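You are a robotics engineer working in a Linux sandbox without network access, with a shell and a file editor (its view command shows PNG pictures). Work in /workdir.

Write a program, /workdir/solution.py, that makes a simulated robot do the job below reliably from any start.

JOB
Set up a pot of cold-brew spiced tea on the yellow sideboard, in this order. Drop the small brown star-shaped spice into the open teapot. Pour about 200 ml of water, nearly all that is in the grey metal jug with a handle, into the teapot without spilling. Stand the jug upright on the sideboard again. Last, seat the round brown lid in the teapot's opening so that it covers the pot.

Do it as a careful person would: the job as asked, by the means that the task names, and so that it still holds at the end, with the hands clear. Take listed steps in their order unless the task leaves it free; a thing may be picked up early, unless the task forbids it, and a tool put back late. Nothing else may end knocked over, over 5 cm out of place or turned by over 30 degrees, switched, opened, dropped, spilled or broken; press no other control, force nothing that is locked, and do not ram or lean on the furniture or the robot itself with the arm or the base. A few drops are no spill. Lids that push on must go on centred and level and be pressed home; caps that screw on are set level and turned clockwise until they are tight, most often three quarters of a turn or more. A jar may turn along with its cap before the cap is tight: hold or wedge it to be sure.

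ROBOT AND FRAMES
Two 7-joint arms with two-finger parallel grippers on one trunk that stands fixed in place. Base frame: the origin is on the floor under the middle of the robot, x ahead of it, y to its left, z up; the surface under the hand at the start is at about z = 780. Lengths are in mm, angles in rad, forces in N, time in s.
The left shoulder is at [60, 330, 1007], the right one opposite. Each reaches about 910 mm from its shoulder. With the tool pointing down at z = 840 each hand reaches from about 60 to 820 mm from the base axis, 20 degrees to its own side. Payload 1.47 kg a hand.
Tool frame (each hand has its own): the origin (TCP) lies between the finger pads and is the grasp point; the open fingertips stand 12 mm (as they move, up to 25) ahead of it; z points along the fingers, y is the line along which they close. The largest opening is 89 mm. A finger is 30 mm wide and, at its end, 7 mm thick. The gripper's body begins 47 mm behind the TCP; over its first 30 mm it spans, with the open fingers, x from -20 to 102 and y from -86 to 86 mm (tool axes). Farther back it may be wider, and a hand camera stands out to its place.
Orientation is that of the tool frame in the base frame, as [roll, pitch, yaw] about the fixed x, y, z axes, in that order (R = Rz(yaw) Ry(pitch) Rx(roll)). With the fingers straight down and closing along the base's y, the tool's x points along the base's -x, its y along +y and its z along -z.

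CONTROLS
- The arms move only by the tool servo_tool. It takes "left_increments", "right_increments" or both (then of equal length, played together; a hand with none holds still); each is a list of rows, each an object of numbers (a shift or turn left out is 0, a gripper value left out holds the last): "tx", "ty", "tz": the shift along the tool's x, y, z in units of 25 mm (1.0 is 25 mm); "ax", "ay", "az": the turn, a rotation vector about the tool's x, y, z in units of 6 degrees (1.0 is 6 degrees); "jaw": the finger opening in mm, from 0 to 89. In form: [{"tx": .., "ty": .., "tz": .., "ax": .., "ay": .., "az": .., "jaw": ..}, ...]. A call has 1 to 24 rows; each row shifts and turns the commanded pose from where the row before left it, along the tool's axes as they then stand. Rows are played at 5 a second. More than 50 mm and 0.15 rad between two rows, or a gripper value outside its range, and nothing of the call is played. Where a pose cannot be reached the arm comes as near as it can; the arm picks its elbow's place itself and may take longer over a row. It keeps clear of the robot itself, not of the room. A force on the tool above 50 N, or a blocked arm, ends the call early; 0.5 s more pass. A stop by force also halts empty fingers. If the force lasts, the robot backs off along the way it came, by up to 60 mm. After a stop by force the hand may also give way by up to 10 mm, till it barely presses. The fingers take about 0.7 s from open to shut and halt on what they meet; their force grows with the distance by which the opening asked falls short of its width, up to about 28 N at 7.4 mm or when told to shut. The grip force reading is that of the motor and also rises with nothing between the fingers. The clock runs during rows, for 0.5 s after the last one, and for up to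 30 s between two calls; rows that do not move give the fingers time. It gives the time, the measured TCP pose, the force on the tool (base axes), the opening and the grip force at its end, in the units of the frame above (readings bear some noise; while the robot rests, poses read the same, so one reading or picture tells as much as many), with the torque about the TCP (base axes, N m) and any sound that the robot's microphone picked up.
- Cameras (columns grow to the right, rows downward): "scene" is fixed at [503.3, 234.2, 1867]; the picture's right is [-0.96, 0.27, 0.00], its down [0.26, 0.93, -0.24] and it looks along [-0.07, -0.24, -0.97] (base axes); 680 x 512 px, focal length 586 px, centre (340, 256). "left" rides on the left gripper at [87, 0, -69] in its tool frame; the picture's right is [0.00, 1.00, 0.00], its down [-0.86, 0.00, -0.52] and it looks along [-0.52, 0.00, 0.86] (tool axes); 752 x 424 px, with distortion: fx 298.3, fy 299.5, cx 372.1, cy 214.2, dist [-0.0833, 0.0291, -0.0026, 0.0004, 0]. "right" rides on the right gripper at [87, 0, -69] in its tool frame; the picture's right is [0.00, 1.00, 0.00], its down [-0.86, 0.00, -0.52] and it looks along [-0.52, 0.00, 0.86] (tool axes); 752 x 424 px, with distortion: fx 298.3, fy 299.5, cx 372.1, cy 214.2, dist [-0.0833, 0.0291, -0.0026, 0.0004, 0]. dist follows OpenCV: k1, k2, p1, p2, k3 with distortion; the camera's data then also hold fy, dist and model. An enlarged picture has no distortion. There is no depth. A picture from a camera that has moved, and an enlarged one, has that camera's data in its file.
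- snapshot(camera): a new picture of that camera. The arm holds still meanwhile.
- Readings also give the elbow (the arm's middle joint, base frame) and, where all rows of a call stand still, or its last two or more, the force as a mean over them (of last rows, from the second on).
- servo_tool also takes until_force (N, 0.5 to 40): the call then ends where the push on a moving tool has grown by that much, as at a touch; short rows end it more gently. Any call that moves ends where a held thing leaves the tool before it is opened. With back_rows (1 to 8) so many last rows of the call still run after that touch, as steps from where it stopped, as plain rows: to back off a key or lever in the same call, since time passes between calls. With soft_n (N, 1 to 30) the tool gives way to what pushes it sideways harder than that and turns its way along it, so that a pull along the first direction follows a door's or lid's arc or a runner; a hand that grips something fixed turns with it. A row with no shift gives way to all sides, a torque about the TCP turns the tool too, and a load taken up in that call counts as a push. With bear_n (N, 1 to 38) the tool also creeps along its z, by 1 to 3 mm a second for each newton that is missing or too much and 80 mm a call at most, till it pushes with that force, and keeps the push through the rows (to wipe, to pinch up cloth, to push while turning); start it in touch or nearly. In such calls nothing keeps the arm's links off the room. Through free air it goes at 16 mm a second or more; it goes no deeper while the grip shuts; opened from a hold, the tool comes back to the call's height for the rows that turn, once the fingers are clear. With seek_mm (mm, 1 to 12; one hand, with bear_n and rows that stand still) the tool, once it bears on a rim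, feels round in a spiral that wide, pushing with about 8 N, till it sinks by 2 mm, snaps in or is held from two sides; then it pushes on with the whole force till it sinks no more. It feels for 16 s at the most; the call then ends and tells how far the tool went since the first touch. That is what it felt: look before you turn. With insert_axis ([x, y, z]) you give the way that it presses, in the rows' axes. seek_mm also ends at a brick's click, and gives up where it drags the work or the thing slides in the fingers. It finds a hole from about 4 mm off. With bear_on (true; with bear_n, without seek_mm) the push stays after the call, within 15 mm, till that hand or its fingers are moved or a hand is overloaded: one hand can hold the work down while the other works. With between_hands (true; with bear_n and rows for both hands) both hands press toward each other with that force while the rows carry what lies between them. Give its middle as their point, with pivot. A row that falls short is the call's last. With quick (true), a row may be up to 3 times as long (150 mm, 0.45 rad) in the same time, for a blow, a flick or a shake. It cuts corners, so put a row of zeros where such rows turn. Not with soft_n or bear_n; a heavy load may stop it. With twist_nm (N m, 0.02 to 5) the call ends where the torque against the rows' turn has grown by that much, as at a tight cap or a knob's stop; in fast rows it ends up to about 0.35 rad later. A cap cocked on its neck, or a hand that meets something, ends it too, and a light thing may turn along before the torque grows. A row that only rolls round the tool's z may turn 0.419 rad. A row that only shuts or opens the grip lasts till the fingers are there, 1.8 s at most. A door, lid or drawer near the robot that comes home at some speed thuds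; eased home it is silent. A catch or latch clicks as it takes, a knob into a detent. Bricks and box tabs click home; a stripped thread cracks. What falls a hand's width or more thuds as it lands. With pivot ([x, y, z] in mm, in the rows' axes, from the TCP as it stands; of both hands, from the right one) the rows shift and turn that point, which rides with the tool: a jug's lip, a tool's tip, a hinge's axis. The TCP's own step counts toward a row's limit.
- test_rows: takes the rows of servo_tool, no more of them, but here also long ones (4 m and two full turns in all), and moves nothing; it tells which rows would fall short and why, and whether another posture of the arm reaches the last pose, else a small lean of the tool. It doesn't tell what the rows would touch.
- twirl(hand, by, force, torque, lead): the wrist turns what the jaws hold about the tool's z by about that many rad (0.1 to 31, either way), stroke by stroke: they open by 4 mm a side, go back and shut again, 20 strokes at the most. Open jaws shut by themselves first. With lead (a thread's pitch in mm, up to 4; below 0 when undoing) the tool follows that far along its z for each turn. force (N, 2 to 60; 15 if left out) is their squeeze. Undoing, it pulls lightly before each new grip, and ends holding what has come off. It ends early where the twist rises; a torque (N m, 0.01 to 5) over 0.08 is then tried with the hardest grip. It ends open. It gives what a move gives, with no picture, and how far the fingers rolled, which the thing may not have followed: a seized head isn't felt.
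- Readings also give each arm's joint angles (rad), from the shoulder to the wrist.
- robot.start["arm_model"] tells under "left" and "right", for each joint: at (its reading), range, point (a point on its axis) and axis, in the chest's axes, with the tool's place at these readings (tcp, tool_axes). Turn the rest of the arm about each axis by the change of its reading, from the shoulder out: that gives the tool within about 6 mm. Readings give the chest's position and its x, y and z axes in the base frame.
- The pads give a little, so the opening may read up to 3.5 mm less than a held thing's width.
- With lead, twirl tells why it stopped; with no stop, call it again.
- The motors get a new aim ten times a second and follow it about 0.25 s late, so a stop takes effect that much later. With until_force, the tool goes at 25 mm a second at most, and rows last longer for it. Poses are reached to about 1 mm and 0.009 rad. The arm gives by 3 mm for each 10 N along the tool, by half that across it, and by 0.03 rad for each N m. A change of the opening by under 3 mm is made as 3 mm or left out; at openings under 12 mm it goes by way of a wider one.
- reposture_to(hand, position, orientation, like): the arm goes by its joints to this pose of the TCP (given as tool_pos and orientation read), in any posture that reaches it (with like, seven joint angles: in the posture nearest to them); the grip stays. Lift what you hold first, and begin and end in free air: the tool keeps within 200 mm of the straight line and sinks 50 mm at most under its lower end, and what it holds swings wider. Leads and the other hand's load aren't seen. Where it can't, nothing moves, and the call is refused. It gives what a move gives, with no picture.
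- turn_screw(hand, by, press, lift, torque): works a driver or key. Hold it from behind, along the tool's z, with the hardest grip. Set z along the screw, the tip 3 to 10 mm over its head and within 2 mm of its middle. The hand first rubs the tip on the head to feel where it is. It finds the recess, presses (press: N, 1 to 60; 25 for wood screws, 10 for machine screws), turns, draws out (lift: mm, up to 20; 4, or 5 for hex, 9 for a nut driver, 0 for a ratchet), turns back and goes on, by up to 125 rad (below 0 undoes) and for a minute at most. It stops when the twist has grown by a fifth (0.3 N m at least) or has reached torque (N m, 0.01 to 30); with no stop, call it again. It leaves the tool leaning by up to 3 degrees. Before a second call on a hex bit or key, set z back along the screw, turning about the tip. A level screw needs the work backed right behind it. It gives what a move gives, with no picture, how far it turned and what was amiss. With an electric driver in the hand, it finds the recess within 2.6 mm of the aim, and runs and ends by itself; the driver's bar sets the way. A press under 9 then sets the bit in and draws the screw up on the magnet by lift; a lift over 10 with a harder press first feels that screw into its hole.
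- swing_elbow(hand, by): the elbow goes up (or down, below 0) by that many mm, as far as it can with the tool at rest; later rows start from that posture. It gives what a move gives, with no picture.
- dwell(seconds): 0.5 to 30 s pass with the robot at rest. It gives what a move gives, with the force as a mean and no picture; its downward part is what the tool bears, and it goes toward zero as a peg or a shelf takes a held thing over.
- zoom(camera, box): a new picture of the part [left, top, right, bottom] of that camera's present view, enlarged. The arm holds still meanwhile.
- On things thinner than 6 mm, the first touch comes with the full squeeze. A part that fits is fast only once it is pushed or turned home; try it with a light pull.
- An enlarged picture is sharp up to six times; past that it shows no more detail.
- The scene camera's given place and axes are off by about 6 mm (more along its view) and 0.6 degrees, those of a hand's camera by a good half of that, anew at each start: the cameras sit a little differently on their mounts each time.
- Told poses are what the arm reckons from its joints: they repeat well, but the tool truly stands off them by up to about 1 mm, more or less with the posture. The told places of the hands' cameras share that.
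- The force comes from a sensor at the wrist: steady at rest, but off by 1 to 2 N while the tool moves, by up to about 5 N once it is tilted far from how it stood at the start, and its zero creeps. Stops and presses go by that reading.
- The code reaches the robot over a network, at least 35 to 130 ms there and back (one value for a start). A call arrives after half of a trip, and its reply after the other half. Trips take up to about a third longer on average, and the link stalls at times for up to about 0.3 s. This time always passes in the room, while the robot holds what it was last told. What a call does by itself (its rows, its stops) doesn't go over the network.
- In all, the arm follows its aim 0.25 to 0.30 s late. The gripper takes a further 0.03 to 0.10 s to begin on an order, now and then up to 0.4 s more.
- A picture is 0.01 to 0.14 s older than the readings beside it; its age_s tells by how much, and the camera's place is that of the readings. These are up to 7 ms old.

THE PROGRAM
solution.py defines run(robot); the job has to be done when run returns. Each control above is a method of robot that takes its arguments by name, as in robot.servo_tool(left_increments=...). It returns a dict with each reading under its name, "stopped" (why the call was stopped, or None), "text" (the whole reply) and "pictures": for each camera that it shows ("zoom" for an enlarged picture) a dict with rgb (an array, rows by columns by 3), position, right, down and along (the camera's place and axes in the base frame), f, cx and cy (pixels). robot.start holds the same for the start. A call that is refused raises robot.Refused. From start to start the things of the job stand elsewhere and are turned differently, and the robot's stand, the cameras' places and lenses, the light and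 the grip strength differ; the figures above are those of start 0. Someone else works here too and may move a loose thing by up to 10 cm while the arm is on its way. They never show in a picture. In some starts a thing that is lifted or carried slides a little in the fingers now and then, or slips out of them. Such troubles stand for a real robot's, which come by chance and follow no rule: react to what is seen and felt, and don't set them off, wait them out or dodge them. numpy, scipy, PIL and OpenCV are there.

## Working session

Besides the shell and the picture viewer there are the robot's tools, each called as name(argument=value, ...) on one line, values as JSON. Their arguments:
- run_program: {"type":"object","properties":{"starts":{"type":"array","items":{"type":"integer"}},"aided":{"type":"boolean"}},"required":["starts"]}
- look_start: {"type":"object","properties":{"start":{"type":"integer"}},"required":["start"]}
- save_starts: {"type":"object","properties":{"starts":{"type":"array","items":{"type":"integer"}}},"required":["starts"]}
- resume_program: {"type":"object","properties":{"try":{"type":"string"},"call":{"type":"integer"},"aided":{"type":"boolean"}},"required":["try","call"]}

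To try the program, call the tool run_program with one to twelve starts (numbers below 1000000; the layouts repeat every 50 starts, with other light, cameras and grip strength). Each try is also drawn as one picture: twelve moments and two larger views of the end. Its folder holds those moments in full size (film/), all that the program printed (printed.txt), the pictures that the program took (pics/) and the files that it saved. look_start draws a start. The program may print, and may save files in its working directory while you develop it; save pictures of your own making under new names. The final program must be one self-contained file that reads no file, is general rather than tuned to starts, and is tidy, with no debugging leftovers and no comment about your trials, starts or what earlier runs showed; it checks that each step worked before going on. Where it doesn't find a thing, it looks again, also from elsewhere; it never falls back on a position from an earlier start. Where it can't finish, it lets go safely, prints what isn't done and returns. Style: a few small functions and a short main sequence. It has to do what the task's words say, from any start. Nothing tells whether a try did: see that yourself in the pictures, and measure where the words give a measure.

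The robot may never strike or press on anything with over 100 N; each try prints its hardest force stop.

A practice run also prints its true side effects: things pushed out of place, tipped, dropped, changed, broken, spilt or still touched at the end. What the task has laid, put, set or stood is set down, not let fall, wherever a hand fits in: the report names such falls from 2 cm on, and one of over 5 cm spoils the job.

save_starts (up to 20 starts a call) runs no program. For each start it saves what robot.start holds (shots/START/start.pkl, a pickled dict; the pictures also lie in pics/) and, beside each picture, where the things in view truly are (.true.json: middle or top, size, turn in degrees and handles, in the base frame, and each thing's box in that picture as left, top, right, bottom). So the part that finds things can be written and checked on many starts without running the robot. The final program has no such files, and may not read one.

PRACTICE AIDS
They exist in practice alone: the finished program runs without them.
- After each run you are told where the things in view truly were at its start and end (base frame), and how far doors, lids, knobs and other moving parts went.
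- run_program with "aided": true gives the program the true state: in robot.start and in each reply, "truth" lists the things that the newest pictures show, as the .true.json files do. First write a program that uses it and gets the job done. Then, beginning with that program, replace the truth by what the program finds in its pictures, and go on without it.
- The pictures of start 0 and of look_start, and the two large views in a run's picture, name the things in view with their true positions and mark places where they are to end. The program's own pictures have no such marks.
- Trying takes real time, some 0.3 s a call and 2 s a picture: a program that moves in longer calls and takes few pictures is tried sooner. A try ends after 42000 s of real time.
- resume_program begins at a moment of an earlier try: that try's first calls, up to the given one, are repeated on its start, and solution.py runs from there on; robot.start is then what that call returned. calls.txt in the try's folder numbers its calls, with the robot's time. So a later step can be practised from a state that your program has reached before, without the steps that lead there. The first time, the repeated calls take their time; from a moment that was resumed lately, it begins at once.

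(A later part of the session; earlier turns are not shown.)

```bash
cd /workdir; cat dev/steps.py
```

```text
def survey(hands, needed=()):
    """Looks down on the sideboard from two places, and from more while a needed thing is missing."""
    views = []
    for x, y in LOOKOUTS:
        hand = hands[y < 0]
        hand.jaw(0)
        hand.travel(np.array([x, y, 1170]), (0, -35, 0))
        views.append(hand.look())
        hand.park()
        if len(views) > 1:
            scene = read_scene(views)
            missing = [name for name in needed if name not in scene]
            if not missing:
                return scene
    raise Trouble(f"not found: {', '.join(missing)}")


def room(hand, poses, scene, skip):
    """The least room, in mm, that the hand has from the things around it and from the end of its reach."""
    posts = np.array([[*(place + out * toward(angle))[:2], radius, top] for name, (place, angle) in scene.items()
                      if name not in skip for out, radius, top in BULK[name]] + [[0, 0, 0, 0]])
    least = 35
    for place, turn in poses:
        balls = place + HAND[:, :3] @ axes(turn).T
        aside = np.linalg.norm(balls[:, None, :2] - posts[:, :2], axis=2) - posts[:, 2]
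        above = balls[:, None, 2] - posts[:, 3]
        least = min(least, (np.maximum(aside, above) - HAND[:, 3:]).min(), hand.slack(place, turn) + 10)
    return least


def best_grip(hands, scene, name, grip, pitches, delivery):
    """The hand, place and turn that take a thing from above and deliver it with the most room to spare."""
    options = []
    for hand, other in (hands, hands[::-1]):
        for pitch in pitches:
            for swing in range(-150, 151, 15):
                turn = (0, pitch, hand.bearing(scene[name][0]) + swing)
                place = grip(scene[name][0], turn)
                poses = [(place, turn), (at_height(place, hand.high), turn), delivery(hand, scene["teapot"][0], pitch)]
                apart = np.linalg.norm((place - other.home[0])[:2]) - 220
                score = min(room(hand, poses, scene, [name]), apart) - 0.8 * pitch - 0.01 * abs(swing) + 4 * hand.side
                options.append((score, hand, place, turn))
    return max(options, key=lambda option: option[0])[1:]


def close_in(hand, scene, name, place, turn, opening):
    """Comes down to just over a thing, correcting the aim by the hand's camera."""
    hand.jaw(opening)
    hand.travel(at_height(place, hand.high), turn)
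    for height in (min(150, hand.high - place[2]), 70):
        hand.go(place + height * UP, turn)
        spot = locate(hand.look(), name, scene[name][0], 20)
        require(spot is not None, f"the {name} is no longer where it was")
        place, scene[name] = place + spot - scene[name][0], (spot, scene[name][1])
    hand.go(place + height * UP, turn)
    return place


def put_back(hand, place, turn, opening, carry):
    """Sets what the hand holds down where it was taken, feeling for the sideboard, and lets go."""
    if np.linalg.norm((hand.pose()[0] - place)[:2]) > 10:
        hand.rise(carry)
        hand.go(at_height(place, carry), turn)
    hand.rise(min(hand.pose()[0][2], place[2] + 55))
    print('put back', hand.lower(place[2] - 16, step=4), hand.pose()[0] - place, hand.read('contact_force'))
    hand.jaw(opening)


def sight_teapot(hand, scene, offset, turn, move):
    """Finds the teapot's opening anew, with the hand standing so that its load is not in the way."""
    for shift in ([0, 0, 0], [-70, 0, 0], [0, 80, 0], [0, -80, 0]):
        spot = scene["teapot"][0] + shift
        for _ in range(3):
            move(spot - axes(turn) @ offset, turn)
            view = hand.look()
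            aim, spot = spot, locate(view, "teapot", spot, 130)
            if spot is None:
                break
            if np.linalg.norm(spot - aim) < 15:
                return spot, view
    raise Trouble("the teapot's opening was not found")


def spice_grip(star, turn):
    return star - axes(turn) @ [0.35 * turn[1], 0, 20]


def over_teapot(hand, opening, pitch=0):
    turn = (0, -20, hand.bearing(opening))
    return opening + 50 * UP - 22 * axes(turn)[:, 2], turn


def drop_spice(hands):
    scene = survey(hands, ("star", "teapot"))
    hand, place, turn = best_grip(hands, scene, "star", spice_grip, (0, 8, 16, 24), over_teapot)
    print('star', hand.name, np.array(turn))
    place = close_in(hand, scene, "star", place, turn, 50)
    require(not hand.lower(place[2] + 12, step=20), "the hand met something over the spice")
    hand.lower(place[2] - 12, step=3)
    hand.rise(hand.pose()[0][2] + 2)
    # The spice is brittle: shut in small steps, and only until it holds the fingers apart.
    asked = next((opening for opening in range(38, 22, -3) if hand.jaw(opening) > opening + 1.2), None)
    require(asked, "the fingers missed the spice")
    try:
        hand.rise(hand.high)
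        require(hand.width() > asked + 0.5, "the spice slipped out")
        opening, _ = sight_teapot(hand, scene, [0, 0, 190], over_teapot(hand, scene["teapot"][0])[1], hand.travel)
        above, lean = over_teapot(hand, opening)
        hand.go(above, lean)
        require(not hand.lower(above[2] - 52, step=15), "the fingers met the teapot")
        require(hand.width() > asked + 0.5, "the spice slipped out")
    except Trouble:
        if hand.width() > asked + 0.5:
            put_back(hand, place, turn, 45, hand.high)
        raise
    hand.jaw(42)
    hand.park()
    require("star" not in survey(hands), "the spice is still on the sideboard")


def pouring(opening, heading, tilt, slid=0):
    """The pose that holds the jug at this tilt with its lip over the opening and its foot above the teapot."""
    turn = np.array([-tilt, 0, heading + 90])
    out = np.interp(tilt, [0, 40, 60], [-210, -45, 3])
    up = np.interp(tilt, [0, 40, 60, 68, 88, 92, 104], [181, 150, 92, 61, 15, 15, 25])
    return opening + out * toward(heading) + up * UP - axes(turn) @ [0, -79, slid - 23], turn


def best_heading(hand, scene):
    """The way the jug is to pour: with room for the hand, and well off the forearm's line."""
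    def score(heading):
        poses = [pouring(scene["teapot"][0], heading, tilt) for tilt in range(0, 105, 8)]
        return room(hand, poses, scene, ["jug", "teapot"]) - 0.2 * abs(heading + 8)

    return max(hand.bearing(scene["teapot"][0]) - np.arange(20, 61, 5), key=score)


def best_pinch(hand, scene):
    """Where to pinch the jug's wall: on one of its facets, well away from the handle."""
    (rim, handle), options = scene["jug"], []
    for off in (-112.5, -90, -67.5, 67.5, 90, 112.5):
        place = rim + 37.5 * toward(handle + off) - 23 * UP
        swing = wrap(handle + off + 90 - hand.bearing(place))
        turn = (0, 0, hand.bearing(place) + swing)
        score = room(hand, [(place, turn), (at_height(place, JUG_CARRY), turn)], scene, ["jug"])
        options.append((score - 0.05 * abs(swing - 50) - 0.2 * abs(off) - 100 * (abs(swing) > 155), place, turn))
    return max(options, key=lambda option: option[0])[1:]


def jug_slide(hand, limit):
    """How far the jug has slid out of the fingers; too far, or a loose grip, is trouble."""
    rim = locate_held(hand, hand.look(), "jug", np.array([0, -37.5, -23]), np.eye(3))
    require(9 < hand.width() < 14 and rim is not None and rim[2] + 23 < limit, "the jug is not firmly in the fingers")
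    return rim[2] + 23


def tip_jug(hand, opening, heading, poured):
    """Pours in one even sweep, as a halting stream sprays, and notes the weight that left the jug."""
    def tip(end, count):
        tilts = np.linspace(abs(hand.pose()[1][0]), end, count + 1)[1:]
        hand.follow([pouring(opening, heading, tilt, slid) for tilt in tilts], step=40, swing=7)

    slid = jug_slide(hand, 12)
    try:
        tip(60, 24)
        for end in (92, 102):
            slid = jug_slide(hand, 20)
            tip(60, 1)
            before = hand.weigh(2)
            tip(end, 24)
            hand.weigh(1.5)
            tip(60, 8)
            poured.append(before - hand.weigh(2))
            print('POURED', poured, 'slid', slid)
            if sum(poured) > 1.7:
                break
    finally:
        tip(0, 20)


def pour_water(hands, poured):
    scene = survey(hands, ("jug", "teapot"))
    if sum(poured) > 1.4:
        return
    hand = hands[1]
    heading = best_heading(hand, scene)
    place, turn = best_pinch(hand, scene)
    print('heading', round(heading), 'pinch', np.array(turn), 'handle', scene['jug'][1])
    place = close_in(hand, scene, "jug", place, turn, 36)
    require(not hand.lower(place[2], step=20, force=6), "the fingers met the jug")
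    hand.jaw(0)
    try:
        hand.rise(place[2] + 20, step=7)
        jug_slide(hand, 12)
        hand.rise(JUG_CARRY, step=15)
        opening, _ = sight_teapot(hand, scene, [-10, 135, 150], (0, 0, heading + 90), partial(hand.go, step=20))
        tip_jug(hand, opening, heading, poured)
    finally:
        put_back(hand, place, turn, 36, JUG_CARRY)
    hand.rise(hand.high)
    require(locate(hand.look(), "jug", scene["jug"][0], 30) is not None, "the jug is not standing in its place")
    require(sum(poured) > 1.4, "too little water left the jug")


def lid_grip(lid, turn):
    return lid + 24 * UP - 16 * axes(turn)[:, 2]


def seating(hand, opening, pitch):
    """The pose that holds the lid level, 40 mm over its seat; a leaning hand leans back toward its shoulder."""
    turn = (0, pitch, hand.bearing(opening) - (150 * hand.side if pitch else 0))
    return lid_grip(opening + 40 * UP, turn), turn


def sink_lid(hand, above, turn):
    """Lowers the lid till it touches, there and then round about, until it goes all the way into the opening."""
    for shift in [0] + [4.5 * toward(angle) for angle in range(0, 360, 60)]:
        hand.go(above + shift - 18 * UP, turn)
        touched = hand.lower(above[2] - 48, step=3)
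        print('seat', hand.pose()[0][2] - above[2] + 40, hand.read('contact_force'))
        require(touched and hand.width() > 15, "the lid did not meet the teapot")
        if abs(hand.pose()[0][2] - above[2] + 40) < 3.5:
            return
        hand.rise(above[2] - 18)
    raise Trouble("the lid did not sink into the opening")


def seat_lid(hands):
    scene = survey(hands, ("lid", "teapot"))
    hand, place, turn = best_grip(hands, scene, "lid", lid_grip, (0, 8, 16), seating)
    print('lid', hand.name, np.array(turn))
    place = close_in(hand, scene, "lid", place, turn, 45)
    require(not hand.lower(place[2], step=20), "the fingers met the lid")
    hand.jaw(0)
    overlook = (0, -20, hand.bearing(scene["teapot"][0]))
    try:
        hand.rise(place[2] + 25, step=8)
        require(15 < hand.width() < 24, "the lid is not in the fingers")
        hand.rise(hand.high)
        opening, view = sight_teapot(hand, scene, [48, 0, 200], overlook, hand.travel)
        offset = locate_held(hand, view, "lid", (scene["lid"][0] - place) @ axes(turn), axes(turn).T)
        require(hand.width() > 15 and offset is not None, "the lid is not square in the fingers")
        above, level = seating(hand, opening, turn[1])
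        above = at_height(opening - axes(level) @ offset, above[2])
        hand.travel(above + 30 * UP, level)
        sink_lid(hand, above, level)
    except Trouble:
        if hand.width() > 10:
            put_back(hand, place, turn, 45, hand.high)
        raise
    hand.jaw(45)
    hand.rise(above[2] + 30)
    hand.travel(opening - axes(overlook) @ [20, 0, 160], overlook)
    require(locate(hand.look(), "teapot", opening, 20) is None, "the teapot is still open")


def attempt(hands, step):
    """Tries a step a few times, with the hands drawn back before and after; tells whether it was done."""
    for _ in range(4):
        try:
            try:
                for hand in hands:
                    hand.park()
                step(hands)
                return True
            finally:
                for hand in hands:
                    hand.park()
        except (Trouble, hands[0].robot.Refused) as trouble:
            print(f"Trouble: {trouble}")
    return False


def run(robot):
    hands = [Hand(robot, "left"), Hand(robot, "right")]
    steps = {"dropping the spice into the teapot": drop_spice,
             "pouring the water and standing the jug up again": partial(pour_water, poured=[]),
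             "seating the lid": seat_lid}
    for done, step in enumerate(steps.values()):
        if not attempt(hands, step):
            print("Not done:", "; ".join(list(steps)[done:]))
            return
```

```bash
cd /workdir; cat dev/hooks.py dev/aided.py; cat dev/lk.py dev/lib0.py dev/data.py; ls runs
```

```text
# ---- development hooks ----
import pickle, sys
np.set_printoptions(precision=1, suppress=True, linewidth=200)
TRUE, LOG = {}, []
def _places(things):
    T = {t['name']: t for t in things}; o = {}
    if 'pewter jug' in T: j = T['pewter jug']; o['jug'] = (np.array(j['centre']) - 23.5 * toward(j['yaw']) + [0, 0, 71], j['yaw'], j['tilt'], np.array(j['centre']))
    if 'teapot' in T: j = T['teapot']; o['teapot'] = (np.array(j['centre']) + 3.7 * toward(j['yaw']) + [0, 0, 60], j['yaw'], j['tilt'])
    if 'teapot lid' in T: j = T['teapot lid']; o['lid'] = (np.array(j['centre']) - [0, 0, 10], j['yaw'], j['tilt'])
    if 'star anise' in T: j = T['star anise']; o['star'] = (np.array(j['centre']) + [0, 0, 2], j['yaw'], j['tilt'])
    if 'yellow sideboard top' in T:
        b = np.array(T['yellow sideboard top']['top']); o['lamp'] = (b + [5, -675, 10], 0, 0); o['plant'] = (b + [-55, 25, 170], 0, 0)
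    return o
def look(self):
    reply = self.robot.snapshot(camera=self.name); view = reply['pictures'][self.name]
    if not TRUE: TRUE.update(_places(self.robot.start.get('truth', [])))
    now = _places(reply.get('truth', []))
        if k in TRUE and np.linalg.norm(v[0] - TRUE[k][0]) > 4:
            p, t = self.pose(); c = v[0] if k != 'jug' else v[3]
            if np.linalg.norm(c - p) < 110 and v[0][2] > LEVEL[k] + 8 and k != 'teapot': print('   [held]', k, (c - p) @ axes(t), 'tilt', v[2], 'turn', t[:2], 'w', self.width(), 't', self.state['t'])
            else: print('   [truth]', k, TRUE[k][0], '->', v[0], 'yaw', TRUE[k][1], v[1], 'tilt', v[2], 't', self.state['t'])
    TRUE.update(now)
    f = sys._getframe(1)
    pickle.dump(dict(view=view, true=dict(TRUE), seen=list(now), hand=self.name, pose=self.pose(), width=float(self.read('grip_width')), by=f.f_code.co_name,
                     up=f.f_back.f_code.co_name, name=f.f_locals.get('name')), open(f'look{len(LOG):02d}.pkl', 'wb'))
    LOG.append(1)
    return view
Hand.look = look
_play = Hand.play
def play(self, rows, **guard):
    s = _play(self, rows, **guard)
    if s and 'as much as was asked' not in s: print('   [stop]', self.state['t'], s)
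    return s
Hand.play = play

def _project(pic, P):
    P = np.atleast_2d(P) - pic['position']; z = P @ pic['along']
    return np.stack([pic['cx'] + pic['f'] * (P @ pic['right']) / z, pic['cy'] + pic['f'] * (P @ pic['down']) / z], -1)
def peek(hand, name):
    view = hand.look(); c = TRUE[name][0]
    u = _project(view, c)[0]; h = view['f'] * 50 / ((c - view['position']) @ view['along'])
    z = hand.robot.zoom(camera=hand.name, box=[int(max(0, u[0] - h)), int(max(0, u[1] - h)), int(min(752, u[0] + h)), int(min(424, u[1] + h))])['pictures']['zoom']
    pickle.dump(dict(view=z, true=dict(TRUE)), open(f'peek_{name}.pkl', 'wb'))

ARMLOG = []; SPLIT = 24
_play2 = Hand.play
def play2(self, rows, **guard):
    s = None
    n = SPLIT if self.name == 'right' and not guard and not (len(rows) == 24 and abs(self.pose()[1][0]) > 50) else 24
    for first in range(0, len(rows), n):
        s = _play2(self, rows[first:first + n], **guard)
        f = sys._getframe(1); chain = []
        while f and len(chain) < 4: chain.append(f.f_code.co_name); f = f.f_back
        ARMLOG.append(dict(t=self.state['t'], hand=self.name, q=self.read('joint angles'), elbow=self.read('elbow'), pose=self.pose(), by=chain))
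        pickle.dump(dict(log=ARMLOG, true=TRUE, model={k: self.robot.start[k] for k in ('arm_model', 'chest axes', 'chest position')}), open('arm.pkl', 'wb'))
        if s: break
    return s
Hand.play = play2

_travel = Hand.travel
def travel(self, place, turn):
    t0 = self.state['t']; _travel(self, place, turn)
    q = np.degrees(self.read('joint angles'))
    ARMLOG.append(dict(t=self.state['t'], hand=self.name, q=self.read('joint angles'), elbow=self.read('elbow'), pose=self.pose(), by=['', 'travel', sys._getframe(1).f_code.co_name]))
    if abs(q[2]) > 30 or abs(self.pose()[1][2] - turn[2]) > 5 or 'row' in self.state['text'][:80]: print('   [travel]', self.name, place, np.array(turn), q, self.state['text'][:100])
Hand.travel = travel
def read_scene(views):
    return {k: (at_height(v[0], LEVEL[k]), v[1]) for k, v in TRUE.items() if abs(v[0][2] - LEVEL[k]) < 5 and (k != 'star' or np.linalg.norm((v[0] - TRUE['teapot'][0])[:2]) > 60) and (k != 'star' or not DROPPED)}
DROPPED = []
def locate(view, name, near, reach):
    p = TRUE[name][0]
    if name == 'teapot' and np.linalg.norm(TRUE['lid'][0] - p) < 10: return None
    return at_height(p, LEVEL[name]) if np.linalg.norm(p[:2] - near[:2]) < reach else None
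def locate_held(hand, view, name, centre, plane):
    p, t = hand.pose()
    if name == 'jug': return centre + [0, 0, ((TRUE['jug'][3] - p) @ axes(t))[2] - 48]
    return (TRUE['lid'][0] + [0, 0, 10] - p) @ axes(t) + [0, 0, 10]
_jaw = Hand.jaw
def jaw(self, opening):
    if opening == 42: DROPPED.append(1)
    return _jaw(self, opening)
Hand.jaw = jaw
import sys,pickle,glob,numpy as np,cv2
from PIL import Image
def sheet(files,out,n=3,k=0.75):
    ims=[]
    for f in files:
        d=pickle.load(open(f,'rb')); im=d['view']['rgb'].copy()
        im=cv2.resize(im,None,fx=k,fy=k,interpolation=cv2.INTER_AREA)
        cv2.putText(im,f"{f.split('/')[-2][4:]} {f[-6:-4]} {d['by']} {d['name']} {d['hand'][0]}",(5,15),0,0.5,(0,255,0),1)
        ims.append(im)
    while len(ims)%n: ims.append(np.zeros_like(ims[0]))
    Image.fromarray(np.vstack([np.hstack(ims[i:i+n]) for i in range(0,len(ims),n)])).save(out)
if __name__=='__main__':
    sheet(sys.argv[2:],sys.argv[1])
import numpy as np, pickle, cv2
from scipy.spatial.transform import Rotation as Rot
from PIL import Image
np.set_printoptions(precision=1,suppress=True,linewidth=160)
def frame(azim,dip,camera_up=True):
    """tool pointing along azimuth azim (deg), dip deg below level; camera on the upper side"""
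    a,d=np.radians(azim),np.radians(dip)
    z=np.array([np.cos(a)*np.cos(d),np.sin(a)*np.cos(d),-np.sin(d)])
    x=np.array([np.cos(a)*np.sin(d),np.sin(a)*np.sin(d),np.cos(d)])
    if not camera_up: x=-x
    return np.column_stack([x,np.cross(z,x),z])
class Arm:
    def __init__(s,robot,hand):
        s.r=robot; s.h=hand; s.last=robot.start
    def pose(s):
        return np.array(s.last[s.h+'_tool_pos']),Rot.from_euler('xyz',s.last[s.h+'_orientation']).as_matrix()
    def q(s): return np.array(s.last[s.h+'_joint angles'])
    def rows(s,poses,mm=40,rad=0.13):
        p,R=s.pose(); out=[]
        for P,Q in poses:
            P=np.array(P,float); rv=Rot.from_matrix(R.T@Q).as_rotvec()
            n=int(max(1,np.ceil(np.linalg.norm(P-p)/mm),np.ceil(np.linalg.norm(rv)/rad)))
            for i in range(n):
                Ri=R@Rot.from_rotvec(rv*i/n).as_matrix()
                t=Ri.T@(P-p)/n/25; a=np.degrees(rv/n)/6
                out.append(dict(zip(('tx','ty','tz','ax','ay','az'),map(float,[*t,*a]))))
            p,R=P,Q
        return out
    def play(s,rows,**k):
        for i in range(0,len(rows),24):
            s.last=s.r.servo_tool(**{s.h+'_increments':rows[i:i+24]},**k)
            if s.last['stopped']: print('STOPPED',s.last['stopped']); break
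        return s.last
    def go(s,p,R=None,mm=40,rad=0.13,**k):
        if R is None: R=s.pose()[1]
        s.play(s.rows([(p,R)],mm,rad),**k)
        P,Q=s.pose(); print(s.h,'go',np.array(p),'err',P-p,np.degrees(Rot.from_matrix(Q@R.T).as_rotvec()),'q',np.degrees(s.q()),'F',s.last[s.h+'_contact_force'],'t',s.last['t'])
        return s.last
    def jaw(s,w): return s.play([{'jaw':w}])
    def rep(s,p,R,like=None):
        k={} if like is None else {'like':[float(v) for v in like]}
        s.last=s.r.reposture_to(hand=s.h,position=[float(v) for v in p],orientation=[float(v) for v in Rot.from_matrix(R).as_euler('xyz')],**k)
        P,Q=s.pose(); print(s.h,'rep',np.array(p),'err',P-p,'q',np.degrees(s.q()),'t',s.last['t'],s.last['stopped'])
def project(pic,P):
    P=np.atleast_2d(P)-pic['position']; z=P@pic['along']; x=P@pic['right']/z; y=P@pic['down']/z
    if pic.get('dist') is not None:
        k1,k2,p1,p2,k3=pic['dist']; r=x*x+y*y; g=1+k1*r+k2*r*r+k3*r**3
        x,y=x*g+2*p1*x*y+p2*(r+2*x*x),y*g+p1*(r+2*y*y)+2*p2*x*y
    return np.stack([pic['cx']+pic['f']*x,pic['cy']+pic.get('fy',pic['f'])*y],-1)
def zoom_on(robot,cam,P,size,name):
    pic=robot.snapshot(camera=cam)['pictures'][cam]
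    u=project(pic,P)[0]; h=pic['f']*size/2/((np.array(P)-pic['position'])@pic['along'])
    H,W=pic['rgb'].shape[:2]
    box=[int(max(0,u[0]-h)),int(max(0,u[1]-h)),int(min(W,u[0]+h)),int(min(H,u[1]+h))]
    z=robot.zoom(camera=cam,box=box)['pictures']['zoom']
    pickle.dump(z,open(name+'.pkl','wb')); Image.fromarray(z['rgb']).save(name+'.png'); Image.fromarray(pic['rgb']).save(name+'_full.png')
    print(name,box,z['rgb'].shape,{k:v for k,v in z.items() if k!='rgb'})
    return z
import json,pickle,numpy as np
def U(a): return np.array([np.cos(np.radians(a)),np.sin(np.radians(a)),0])
def true_places(things):
    T={t['name']:t for t in things}; o={}
    if 'pewter jug' in T: j=T['pewter jug']; o['jug']=np.array(j['centre'])-23.5*U(j['yaw'])+[0,0,71]; o['handle']=j['yaw']
    if 'teapot' in T: j=T['teapot']; o['teapot']=np.array(j['centre'])+3.7*U(j['yaw'])+[0,0,60]; o['potyaw']=j['yaw']
    if 'teapot lid' in T: o['lid']=np.array(T['teapot lid']['centre'])-[0,0,8]
    if 'star anise' in T: o['star']=np.array(T['star anise']['centre'])
    if 'right buffet lamp' in T: o['lamp']=np.array(T['right buffet lamp']['centre'])
    if 'parsley plant' in T: o['plant']=np.array(T['parsley plant']['centre'])
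    if 'yellow sideboard top' in T: o['board']=np.array(T['yellow sideboard top']['top'])
    if 'board' in o: o.setdefault('lamp',o['board']+[5,-675,400]); o.setdefault('plant',o['board']+[-55,25,109])
    return o
def load(s):
    d=pickle.load(open(f'/workdir/shots/{s}/start.pkl','rb'))
    return d,true_places(sum([json.load(open(f'/workdir/shots/{s}/pics/000_{c}.true.json'))['things'] for c in ('scene','left','right')],[]))
003_start12
004_start1
005_start1
006_start1
007_start1
008_start1
009_start12
010_start20
011_start0
011_start17
012_start0
012_start17
013_start0
014_start0
015_start0
016_start0
017_start0
018_start0
018_start12
019_start12
020_start17
021_start12
021_start17
022_start17
023_start17
024_start17
025_start17
026_start1
026_start2
026_start3
026_start5
026_start6
026_start8
027_start54
027_start57
027_start59
027_start60
027_start61
027_start63
027_start64
027_start65
027_start66
027_start68
027_start69
027_start70
028_start65
029_start15
030_start65
030_start73
031_start50
031_start62
031_start67
031_start71
031_start72
031_start73
031_start74
031_start75
031_start76
031_start77
031_start78
031_start79
```

```bash
cd /workdir; ls runs/031_start77 runs/031_start77/film; cat runs/031_start77/printed.txt; cat runs/031_start77/calls.txt | cut -c1-220 | tail -60
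```

```text
runs/031_start77:
arm.pkl
calls.txt
film
film.png
look00.pkl
look01.pkl
look02.pkl
look03.pkl
look04.pkl
look05.pkl
look06.pkl
look07.pkl
look08.pkl
look09.pkl
look10.pkl
look11.pkl
look12.pkl
look13.pkl
look14.pkl
look15.pkl
look16.pkl
look17.pkl
look18.pkl
look19.pkl
look20.pkl
look21.pkl
look22.pkl
look23.pkl
look24.pkl
look25.pkl
look26.pkl
look27.pkl
look28.pkl
look29.pkl
pics
printed.txt
solution.py

runs/031_start77/film:
00_0s.png
01_17s.png
02_29s.png
03_47s.png
04_64s.png
05_81s.png
06_95s.png
07_113s.png
08_134s.png
09_159s.png
10_176s.png
11_204s.png
star left [  0.    0.  -28.3]
   [held] star [ 0.2  0.3 18.8] tilt 22 turn [  0.1 -20.2] w 28.4 t 41.9
   [truth] star [ 574.   29. 1060.] -> [639. -20. 794.] yaw 79.0 72.0 tilt 0 t 55.9
heading -10 pinch [  0.    0.  203.5] handle -179.0
   [held] jug [ 19.5 -30.   48. ] tilt 0 turn [-0.3  0.1] w 11.2 t 87.9
   [stop] 89.6 stopped in row 6 (right hand): the held thing left the tool; the commanded pose is now the measured one
put back False [ -0.3  -0.1 -17.6] [-0.1 -0.2  0. ]
Trouble: stopped in row 6 (right hand): the held thing left the tool; the commanded pose is now the measured one
   [truth] jug [414.4  79.  941. ] -> [356.8 207.1 899. ] yaw -175.0 -143.0 tilt 94 t 104.7
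   [truth] lid [309. 214. 790.] -> [282. 199. 790.] yaw 122.0 117.0 tilt 0 t 104.7
Trouble: not found: jug
Trouble: not found: jug
Trouble: not found: jug
Not done: pouring the water and standing the jug up again; seating the lid
79 122.0 s servo_tool
80 124.2 s reposture_to
81 124.3 s snapshot
82 126.4 s reposture_to
83 127.2 s servo_tool
84 129.5 s reposture_to
85 129.6 s snapshot
86 131.3 s reposture_to
87 132.1 s servo_tool
88 134.4 s reposture_to
89 134.5 s snapshot
90 136.6 s reposture_to
91 137.5 s servo_tool
92 139.3 s reposture_to
93 139.4 s snapshot
94 141.9 s reposture_to
95 142.8 s servo_tool
96 144.6 s reposture_to
97 144.7 s snapshot
98 146.6 s reposture_to
99 147.4 s servo_tool
100 150.4 s reposture_to
101 150.5 s snapshot
102 153.5 s reposture_to
103 154.3 s servo_tool
104 156.5 s reposture_to
105 156.6 s snapshot
106 158.6 s reposture_to
107 159.5 s servo_tool
108 161.8 s reposture_to
109 161.9 s snapshot
110 164.2 s reposture_to
111 165.0 s servo_tool
112 167.1 s reposture_to
113 167.3 s snapshot
114 169.4 s reposture_to
115 170.2 s servo_tool
116 172.7 s reposture_to
117 172.8 s snapshot
118 175.3 s reposture_to
119 176.2 s servo_tool
120 178.1 s reposture_to
121 178.3 s snapshot
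122 180.1 s reposture_to
123 180.9 s servo_tool
124 183.9 s reposture_to
125 184.0 s snapshot
126 187.0 s reposture_to
127 187.8 s servo_tool
128 189.8 s reposture_to
129 190.0 s snapshot
130 192.0 s reposture_to
131 192.8 s servo_tool
132 195.1 s reposture_to
133 195.2 s snapshot
134 196.9 s reposture_to
135 197.8 s servo_tool
136 200.6 s reposture_to
137 200.8 s snapshot
138 203.7 s reposture_to
```

```bash
cd /workdir; for d in runs/026_* runs/027_* runs/028* runs/030_* runs/031_*; do echo "== $d"; grep -E "held\] jug|heading|Trouble|stop\]" $d/printed.txt | cut -c1-170; done
```

```text
== runs/026_start1
heading -7 1 pinch (0, 0, np.float64(-28.500000000000007)) handle 174.0
   [held] jug [-19.7 -29.7  47.4] tilt 1 turn [-0.5 -0.6] w 11.1 t 103.0
   [held] jug [-19.2 -29.9  47.6] tilt 59 turn [-59.5   0.3] w 11.1 t 111.9
   [held] jug [-20.  -29.5  48.2] tilt 60 turn [-60.   -0.4] w 11.1 t 137.5
== runs/026_start2
heading -6 1 pinch (0, 0, np.float64(-25.499999999999996)) handle 177.0
   [held] jug [-18.9 -26.6  55.4] tilt 3 turn [-0.2 -0.6] w 10.9 t 98.5
   [held] jug [-18.8 -27.1  55.3] tilt 62 turn [-59.4   0.7] w 10.9 t 107.7
== runs/026_start3
heading -8 1 pinch (0, 0, np.float64(29.500000000000007)) handle 7.0
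   [held] jug [ 18.1 -27.9  54.8] tilt 2 turn [ 0.3 -0.1] w 11.2 t 102.2
   [held] jug [ 18.5 -26.8  62.6] tilt 64 turn [-60.    0.4] w 10.4 t 111.6
== runs/026_start5
heading -10 1 pinch (0, 0, np.float64(-15.499999999999993)) handle -173.0
   [held] jug [-19.5 -29.4  48.5] tilt 1 turn [-0.2 -0.7] w 11.1 t 92.0
   [held] jug [-20.4 -30.   47.5] tilt 59 turn [-59.8   0.5] w 11.1 t 100.8
   [held] jug [-18.3 -29.1  45.4] tilt 59 turn [-60.3   0.2] w 10.7 t 126.6
== runs/026_start6
heading -10 1 pinch (0, 0, np.float64(20.499999999999993)) handle -2.0
   [held] jug [ 19.3 -30.1  48. ] tilt 0 turn [-0.1 -0.3] w 11.2 t 93.7
   [held] jug [ 18.7 -29.6  48.5] tilt 59 turn [-59.7   0.1] w 11.2 t 103.5
== runs/026_start8
heading -7 1 pinch (0, 0, np.float64(102.50000000000003)) handle 80.0
   [held] jug [ 18.3 -30.4  48.9] tilt 1 turn [-0.1  0.1] w 11.2 t 104.1
   [held] jug [ 18.3 -30.1  48.1] tilt 59 turn [-59.6   0.1] w 11.2 t 113.0
== runs/027_start54
heading -6 1 pinch (0, 0, np.float64(34.50000000000001)) handle 12.0
   [held] jug [ 20.3 -29.8  47.8] tilt 0 turn [-0.1 -0.1] w 11.2 t 94.8
   [held] jug [ 19.6 -29.4  47.7] tilt 1 turn [ 0.1 -0.3] w 11.2 t 100.6
   [held] jug [ 19.4 -29.9  47.4] tilt 54 turn [-54.6   0.2] w 11.2 t 106.1
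   [held] jug [ 20.2 -30.   47.9] tilt 60 turn [-60.2  -0.3] w 11.2 t 110.1
== runs/027_start57
heading -10 1 pinch (0, 0, np.float64(67.5)) handle -90.0
   [held] jug [-19.8 -30.3  47. ] tilt 0 turn [-0.4  0.1] w 11.2 t 88.1
   [held] jug [-19.5 -30.2  47.6] tilt 1 turn [ 0.3 -0.2] w 11.2 t 94.5
   [held] jug [-19.6 -30.4  47.8] tilt 54 turn [-54.6   0.3] w 11.2 t 99.9
   [held] jug [-19.5 -31.   47.4] tilt 60 turn [-60.4  -0.2] w 11.2 t 103.7
== runs/027_start59
heading -8 1 pinch (0, 0, np.float64(67.5)) handle -90.0
   [held] jug [-18.9 -29.6  48.3] tilt 0 turn [ 0.  -0.1] w 11.2 t 96.0
   [held] jug [-19.1 -29.6  47.6] tilt 0 turn [-0.   0.1] w 11.2 t 102.4
   [held] jug [-18.8 -29.7  48. ] tilt 54 turn [-54.5  -0.1] w 11.2 t 107.8
   [held] jug [-18.9 -29.6  48.2] tilt 60 turn [-60.1   0.1] w 11.2 t 112.5
   [held] jug [-17.5 -28.7  43. ] tilt 58 turn [-60.1   0.2] w 10.8 t 125.9
== runs/027_start60
heading -9 1 pinch (0, 0, np.float64(73.5)) handle -84.0
   [held] jug [-19.9 -29.1  48.2] tilt 0 turn [-0.5 -0.4] w 11.2 t 84.4
   [held] jug [-20.3 -29.8  47.5] tilt 1 turn [-0.   0.1] w 11.2 t 90.7
   [held] jug [-19.6 -28.5  47.6] tilt 54 turn [-54.   0.] w 11.2 t 96.1
   [held] jug [-19.6 -30.1  47.1] tilt 60 turn [-60.6  -0.1] w 11.2 t 99.8
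== runs/027_start61
heading -8 1 pinch (0, 0, np.float64(67.5)) handle -90.0
   [held] jug [-20.4 -29.   47.9] tilt 1 turn [-0.4 -0.2] w 11.2 t 88.4
   [held] jug [-21.  -28.7  48.9] tilt 0 turn [0.1 0. ] w 11.2 t 95.5
   [held] jug [-20.5 -28.7  48.8] tilt 55 turn [-55.   -0.1] w 11.2 t 101.2
   [held] jug [-20.8 -28.8  49. ] tilt 60 turn [-59.9   0. ] w 11.2 t 105.8
== runs/027_start63
heading 6 1 pinch (0, 0, np.float64(-25.50000000000003)) handle 177.0
   [held] jug [-19.8 -29.3  47.3] tilt 0 turn [-0.   0.1] w 11.2 t 88.4
   [held] jug [-20.1 -29.7  47.4] tilt 0 turn [-0.1  0.2] w 11.2 t 97.9
   [held] jug [-20.  -29.8  47.3] tilt 54 turn [-54.2   0. ] w 11.2 t 103.5
   [held] jug [-19.6 -29.5  47.6] tilt 60 turn [-60.7   0. ] w 11.2 t 107.4
== runs/027_start64
heading -8 1 pinch (0, 0, np.float64(59.500000000000014)) handle -98.0
   [held] jug [-18.8 -30.1  47.7] tilt 0 turn [-0.1  0. ] w 11.1 t 84.8
   [held] jug [-18.8 -30.2  46.8] tilt 0 turn [ 0.  -0.3] w 11.1 t 90.9
   [held] jug [-15.4 -26.4  55.8] tilt 57 turn [-54.6   0.3] w 10.0 t 96.2
   [held] jug [-15.9 -26.2  55.8] tilt 63 turn [-60.5   0. ] w 10.4 t 99.8
== runs/027_start65
heading -9 1 pinch (0, 0, np.float64(195.5)) handle 173.0
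   [held] jug [ 19.4 -29.8  47.6] tilt 0 turn [-0.  -0.1] w 11.2 t 90.0
   [held] jug [ 20.3 -29.2  48.3] tilt 0 turn [0.  0.3] w 11.2 t 98.2
   [held] jug [ 19.4 -29.8  47.8] tilt 54 turn [-54.5  -0.3] w 11.2 t 103.8
   [held] jug [ 19.9 -28.9  47.5] tilt 60 turn [-60.8  -0.1] w 11.2 t 108.5
== runs/027_start66
heading -8 1 pinch (0, 0, np.float64(-33.499999999999986)) handle 169.0
   [held] jug [-19.5 -29.9  48.1] tilt 0 turn [-0.3 -0.1] w 11.2 t 85.6
   [held] jug [-20.5 -29.8  48. ] tilt 0 turn [-0.4 -0.2] w 11.2 t 93.9
   [held] jug [-19.4 -30.   47.7] tilt 54 turn [-54.4   0. ] w 11.2 t 99.2
   [held] jug [-19.6 -30.   47.7] tilt 60 turn [-60.1   0.3] w 11.2 t 102.8
== runs/027_start68
heading -9 1 pinch (0, 0, np.float64(162.5)) handle 5.0
   [held] jug [-19.8 -29.3  47.7] tilt 0 turn [-0.5  0.1] w 11.2 t 84.4
   [held] jug [-18.6 -27.3  54.2] tilt 3 turn [-0.2  0. ] w 10.8 t 91.3
   [held] jug [-19.3 -26.9  54.8] tilt 57 turn [-54.6   0. ] w 10.8 t 96.8
   [held] jug [-18.4 -27.8  53.9] tilt 62 turn [-60.    0.3] w 11.2 t 101.2
== runs/027_start69
heading 2 1 pinch (0, 0, np.float64(69.5)) handle -88.0
   [held] jug [-19.8 -30.2  46.9] tilt 0 turn [ 0.2 -0.2] w 11.2 t 82.6
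   [held] jug [-20.1 -29.8  47.6] tilt 0 turn [-0.1 -0.2] w 11.2 t 89.8
   [held] jug [-19.5 -29.6  47. ] tilt 54 turn [-54.3   0.2] w 11.2 t 95.2
   [held] jug [-20.2 -29.4  46.8] tilt 60 turn [-60.5   0.1] w 11.2 t 99.6
== runs/027_start70
   [stop] 47.2 stopped in row 11 (right hand): the held thing left the tool; the commanded pose is now the measured one
heading -10 1 pinch (0, 0, np.float64(27.500000000000007)) handle 5.0
   [held] jug [ 19.5 -29.8  48.6] tilt 0 turn [0.1 0.2] w 11.1 t 119.2
   [held] jug [ 19.4 -29.6  48.5] tilt 0 turn [-0.3 -0.2] w 11.1 t 126.6
   [held] jug [ 19.1 -30.1  48.2] tilt 54 turn [-54.6   0.1] w 11.1 t 132.1
   [held] jug [ 19.6 -30.3  47.7] tilt 60 turn [-60.   0.] w 11.1 t 135.7
   [held] jug [ 19.4 -31.3  43.3] tilt 58 turn [-60.   0.] w 11.1 t 148.2
== runs/028_start65
heading -9 1 pinch (0, 0, np.float64(195.5)) handle 173.0
   [held] jug [ 19.9 -29.8  46.8] tilt 0 turn [ 0.  -0.1] w 11.2 t 93.9
   [held] jug [ 19.2 -29.8  47.5] tilt 0 turn [-0.1  0.4] w 11.2 t 102.4
   [held] jug [ 19.7 -30.1  47.6] tilt 54 turn [-55.   -0.4] w 11.2 t 108.2
   [held] jug [ 19.7 -29.2  46.9] tilt 59 turn [-60.   -0.1] w 11.2 t 112.2
== runs/030_start65
heading -9 1 pinch [  0.    0.  195.5] handle 173.0
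   [held] jug [ 19.5 -29.9  47.1] tilt 0 turn [-0.4  0.2] w 11.2 t 91.1
   [held] jug [ 19.6 -29.8  47.8] tilt 0 turn [0.3 0. ] w 11.2 t 99.1
   [held] jug [ 19.4 -29.7  48. ] tilt 59 turn [-59.6   0. ] w 11.2 t 105.0
== runs/030_start73
heading 63 -1 pinch [ 0.   0.  23.5] handle -179.0
   [held] jug [-19.3  29.3  47.2] tilt 0 turn [0.3 0.1] w 11.2 t 79.2
   [held] jug [-19.3  30.2  47.4] tilt 1 turn [-0.3 -0.3] w 11.2 t 84.5
   [held] jug [-19.4  30.2  47.3] tilt 59 turn [59.9  0.3] w 11.2 t 90.0
== runs/031_start50
heading -8 pinch [ 0.   0.  72.5] handle -85.0
   [held] jug [-19.3 -30.3  48.5] tilt 0 turn [-0.1  0. ] w 11.2 t 82.6
   [held] jug [-19.4 -30.   48.6] tilt 0 turn [ 0.2 -0.1] w 11.2 t 87.2
   [held] jug [-18.4 -30.3  47.4] tilt 59 turn [-59.3   0.3] w 11.2 t 92.7
Trouble: the lid is not in the fingers
== runs/031_start62
heading -7 pinch [ 0.   0.  30.5] handle 8.0
   [held] jug [ 19.2 -29.9  48.1] tilt 0 turn [-0.4 -0.1] w 11.2 t 80.5
   [held] jug [ 17.6 -23.2  65.9] tilt 8 turn [-0.1 -0.4] w 9.9 t 86.5
Trouble: the jug is not firmly in the fingers
heading -7 pinch [ 0.   0.  36.5] handle 14.0
   [held] jug [ 19.  -29.1  47.9] tilt 1 turn [ 0.3 -0.5] w 11.2 t 123.5
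   [held] jug [ 19.3 -27.9  54. ] tilt 2 turn [-0.2 -0.2] w 11.2 t 129.8
   [held] jug [ 19.6 -28.2  53.1] tilt 61 turn [-59.2   0. ] w 11.2 t 135.3
Trouble: the lid is not in the fingers
== runs/031_start67
Trouble: stopped (left hand): the held thing left the tool; the commanded pose is now the measured one
heading -10 pinch [ 0.   0.  75.5] handle -82.0
   [held] jug [-19.4 -29.2  48.1] tilt 0 turn [-0.2  0. ] w 11.1 t 123.6
   [held] jug [-19.2 -28.1  53.2] tilt 1 turn [0.2 0.2] w 10.8 t 128.2
   [held] jug [-18.8 -28.6  52.5] tilt 61 turn [-59.5  -0.1] w 11.1 t 134.0
== runs/031_start71
heading -6 pinch [0.  0.  0.5] handle -157.0
   [held] jug [-19.8 -29.7  46.2] tilt 0 turn [-0.3  0. ] w 11.2 t 88.2
   [held] jug [-20.1 -29.6  47.1] tilt 1 turn [-0.1 -0.2] w 11.2 t 94.8
   [held] jug [-19.  -30.   46.2] tilt 59 turn [-59.6  -0.1] w 11.2 t 100.9
== runs/031_start72
heading -10 pinch [ 0.   0.  41.5] handle 19.0
   [held] jug [ 18.8 -28.7  49. ] tilt 0 turn [-0.5  0.2] w 11.2 t 82.5
   [held] jug [ 16.6 -24.8  61.7] tilt 5 turn [-0.  -0.3] w 10.4 t 89.0
Trouble: the jug is not firmly in the fingers
heading -10 pinch [ 0.   0.  43.5] handle 21.0
   [held] jug [ 19.9 -30.4  48.1] tilt 1 turn [-0.2 -0.1] w 11.2 t 125.9
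   [held] jug [ 19.  -29.7  47.8] tilt 1 turn [-0.1 -0.3] w 11.2 t 132.4
   [held] jug [ 19.6 -31.4  47.4] tilt 58 turn [-59.1  -0.2] w 11.2 t 138.1
== runs/031_start73
heading 18 pinch [  0.    0.  -21.5] handle -179.0
   [held] jug [-19.2 -29.9  47.9] tilt 0 turn [-0.6  0.1] w 11.2 t 77.0
   [held] jug [-18.8 -29.9  47.8] tilt 0 turn [-0.1 -0.1] w 11.2 t 85.9
   [held] jug [-19.9 -29.7  47.8] tilt 60 turn [-60.    0.3] w 11.2 t 92.2
== runs/031_start74
heading -10 pinch [  0.    0.  168.5] handle 146.0
   [held] jug [ 19.3 -30.   46.9] tilt 0 turn [-0.1  0.2] w 11.2 t 89.0
   [held] jug [ 20.2 -30.2  47.5] tilt 0 turn [-0.   0.1] w 11.2 t 95.9
   [held] jug [ 19.4 -29.7  51.8] tilt 60 turn [-59.4   0.2] w 11.2 t 101.6
== runs/031_start75
heading -8 pinch [ 0.   0.  57.5] handle -100.0
   [held] jug [-19.2 -29.1  48.2] tilt 1 turn [-0.7  0.1] w 11.2 t 87.4
   [held] jug [-19.  -29.5  48.5] tilt 1 turn [-0.1 -0.4] w 11.2 t 93.8
   [held] jug [-19.6 -29.7  47.9] tilt 60 turn [-59.9   0.1] w 11.2 t 100.0
Trouble: the lid is not in the fingers
== runs/031_start76
heading -10 pinch [  0.    0.  -16.5] handle -174.0
   [held] jug [-19.1 -29.2  47.1] tilt 0 turn [-0.4 -0.1] w 11.2 t 85.2
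   [held] jug [-19.4 -29.3  47.5] tilt 1 turn [-0.1 -0.6] w 11.2 t 92.5
   [held] jug [-19.5 -28.6  47. ] tilt 59 turn [-59.   0.] w 11.2 t 98.4
== runs/031_start77
heading -10 pinch [  0.    0.  203.5] handle -179.0
   [held] jug [ 19.5 -30.   48. ] tilt 0 turn [-0.3  0.1] w 11.2 t 87.9
   [stop] 89.6 stopped in row 6 (right hand): the held thing left the tool; the commanded pose is now the measured one
Trouble: stopped in row 6 (right hand): the held thing left the tool; the commanded pose is now the measured one
Trouble: not found: jug
Trouble: not found: jug
Trouble: not found: jug
== runs/031_start78
Trouble: the spice slipped out
   [stop] 69.4 stopped in row 1 (right hand): the held thing left the tool; the commanded pose is now the measured one
   [stop] 71.5 stopped in row 3 (right hand): the held thing left the tool; the commanded pose is now the measured one
Trouble: stopped in row 3 (right hand): the held thing left the tool; the commanded pose is now the measured one
   [stop] 104.9 stopped in row 3 (right hand): the held thing left the tool; the commanded pose is now the measured one
Trouble: stopped in row 3 (right hand): the held thing left the tool; the commanded pose is now the measured one
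heading -10 pinch [  0.    0.  -34.5] handle 168.0
   [held] jug [-19.3 -30.3  47.4] tilt 1 turn [-0.1 -0.1] w 11.3 t 183.9
   [held] jug [-19.2 -30.4  48. ] tilt 1 turn [-0.1 -0.2] w 11.3 t 191.6
   [held] jug [-18.5 -27.6  56.4] tilt 62 turn [-59.4   0.1] w 10.7 t 197.2
Trouble: the lid is not in the fingers
== runs/031_start79
heading -9 pinch [ 0.   0.  56.5] handle 34.0
   [held] jug [ 20.  -29.5  47.5] tilt 0 turn [ 0.1 -0.2] w 11.2 t 86.1
   [held] jug [ 19.  -29.2  47.6] tilt 0 turn [ 0.  -0.4] w 11.2 t 91.9
   [held] jug [ 18.9 -28.5  47.7] tilt 59 turn [-59.4   0.5] w 11.2 t 97.7
```

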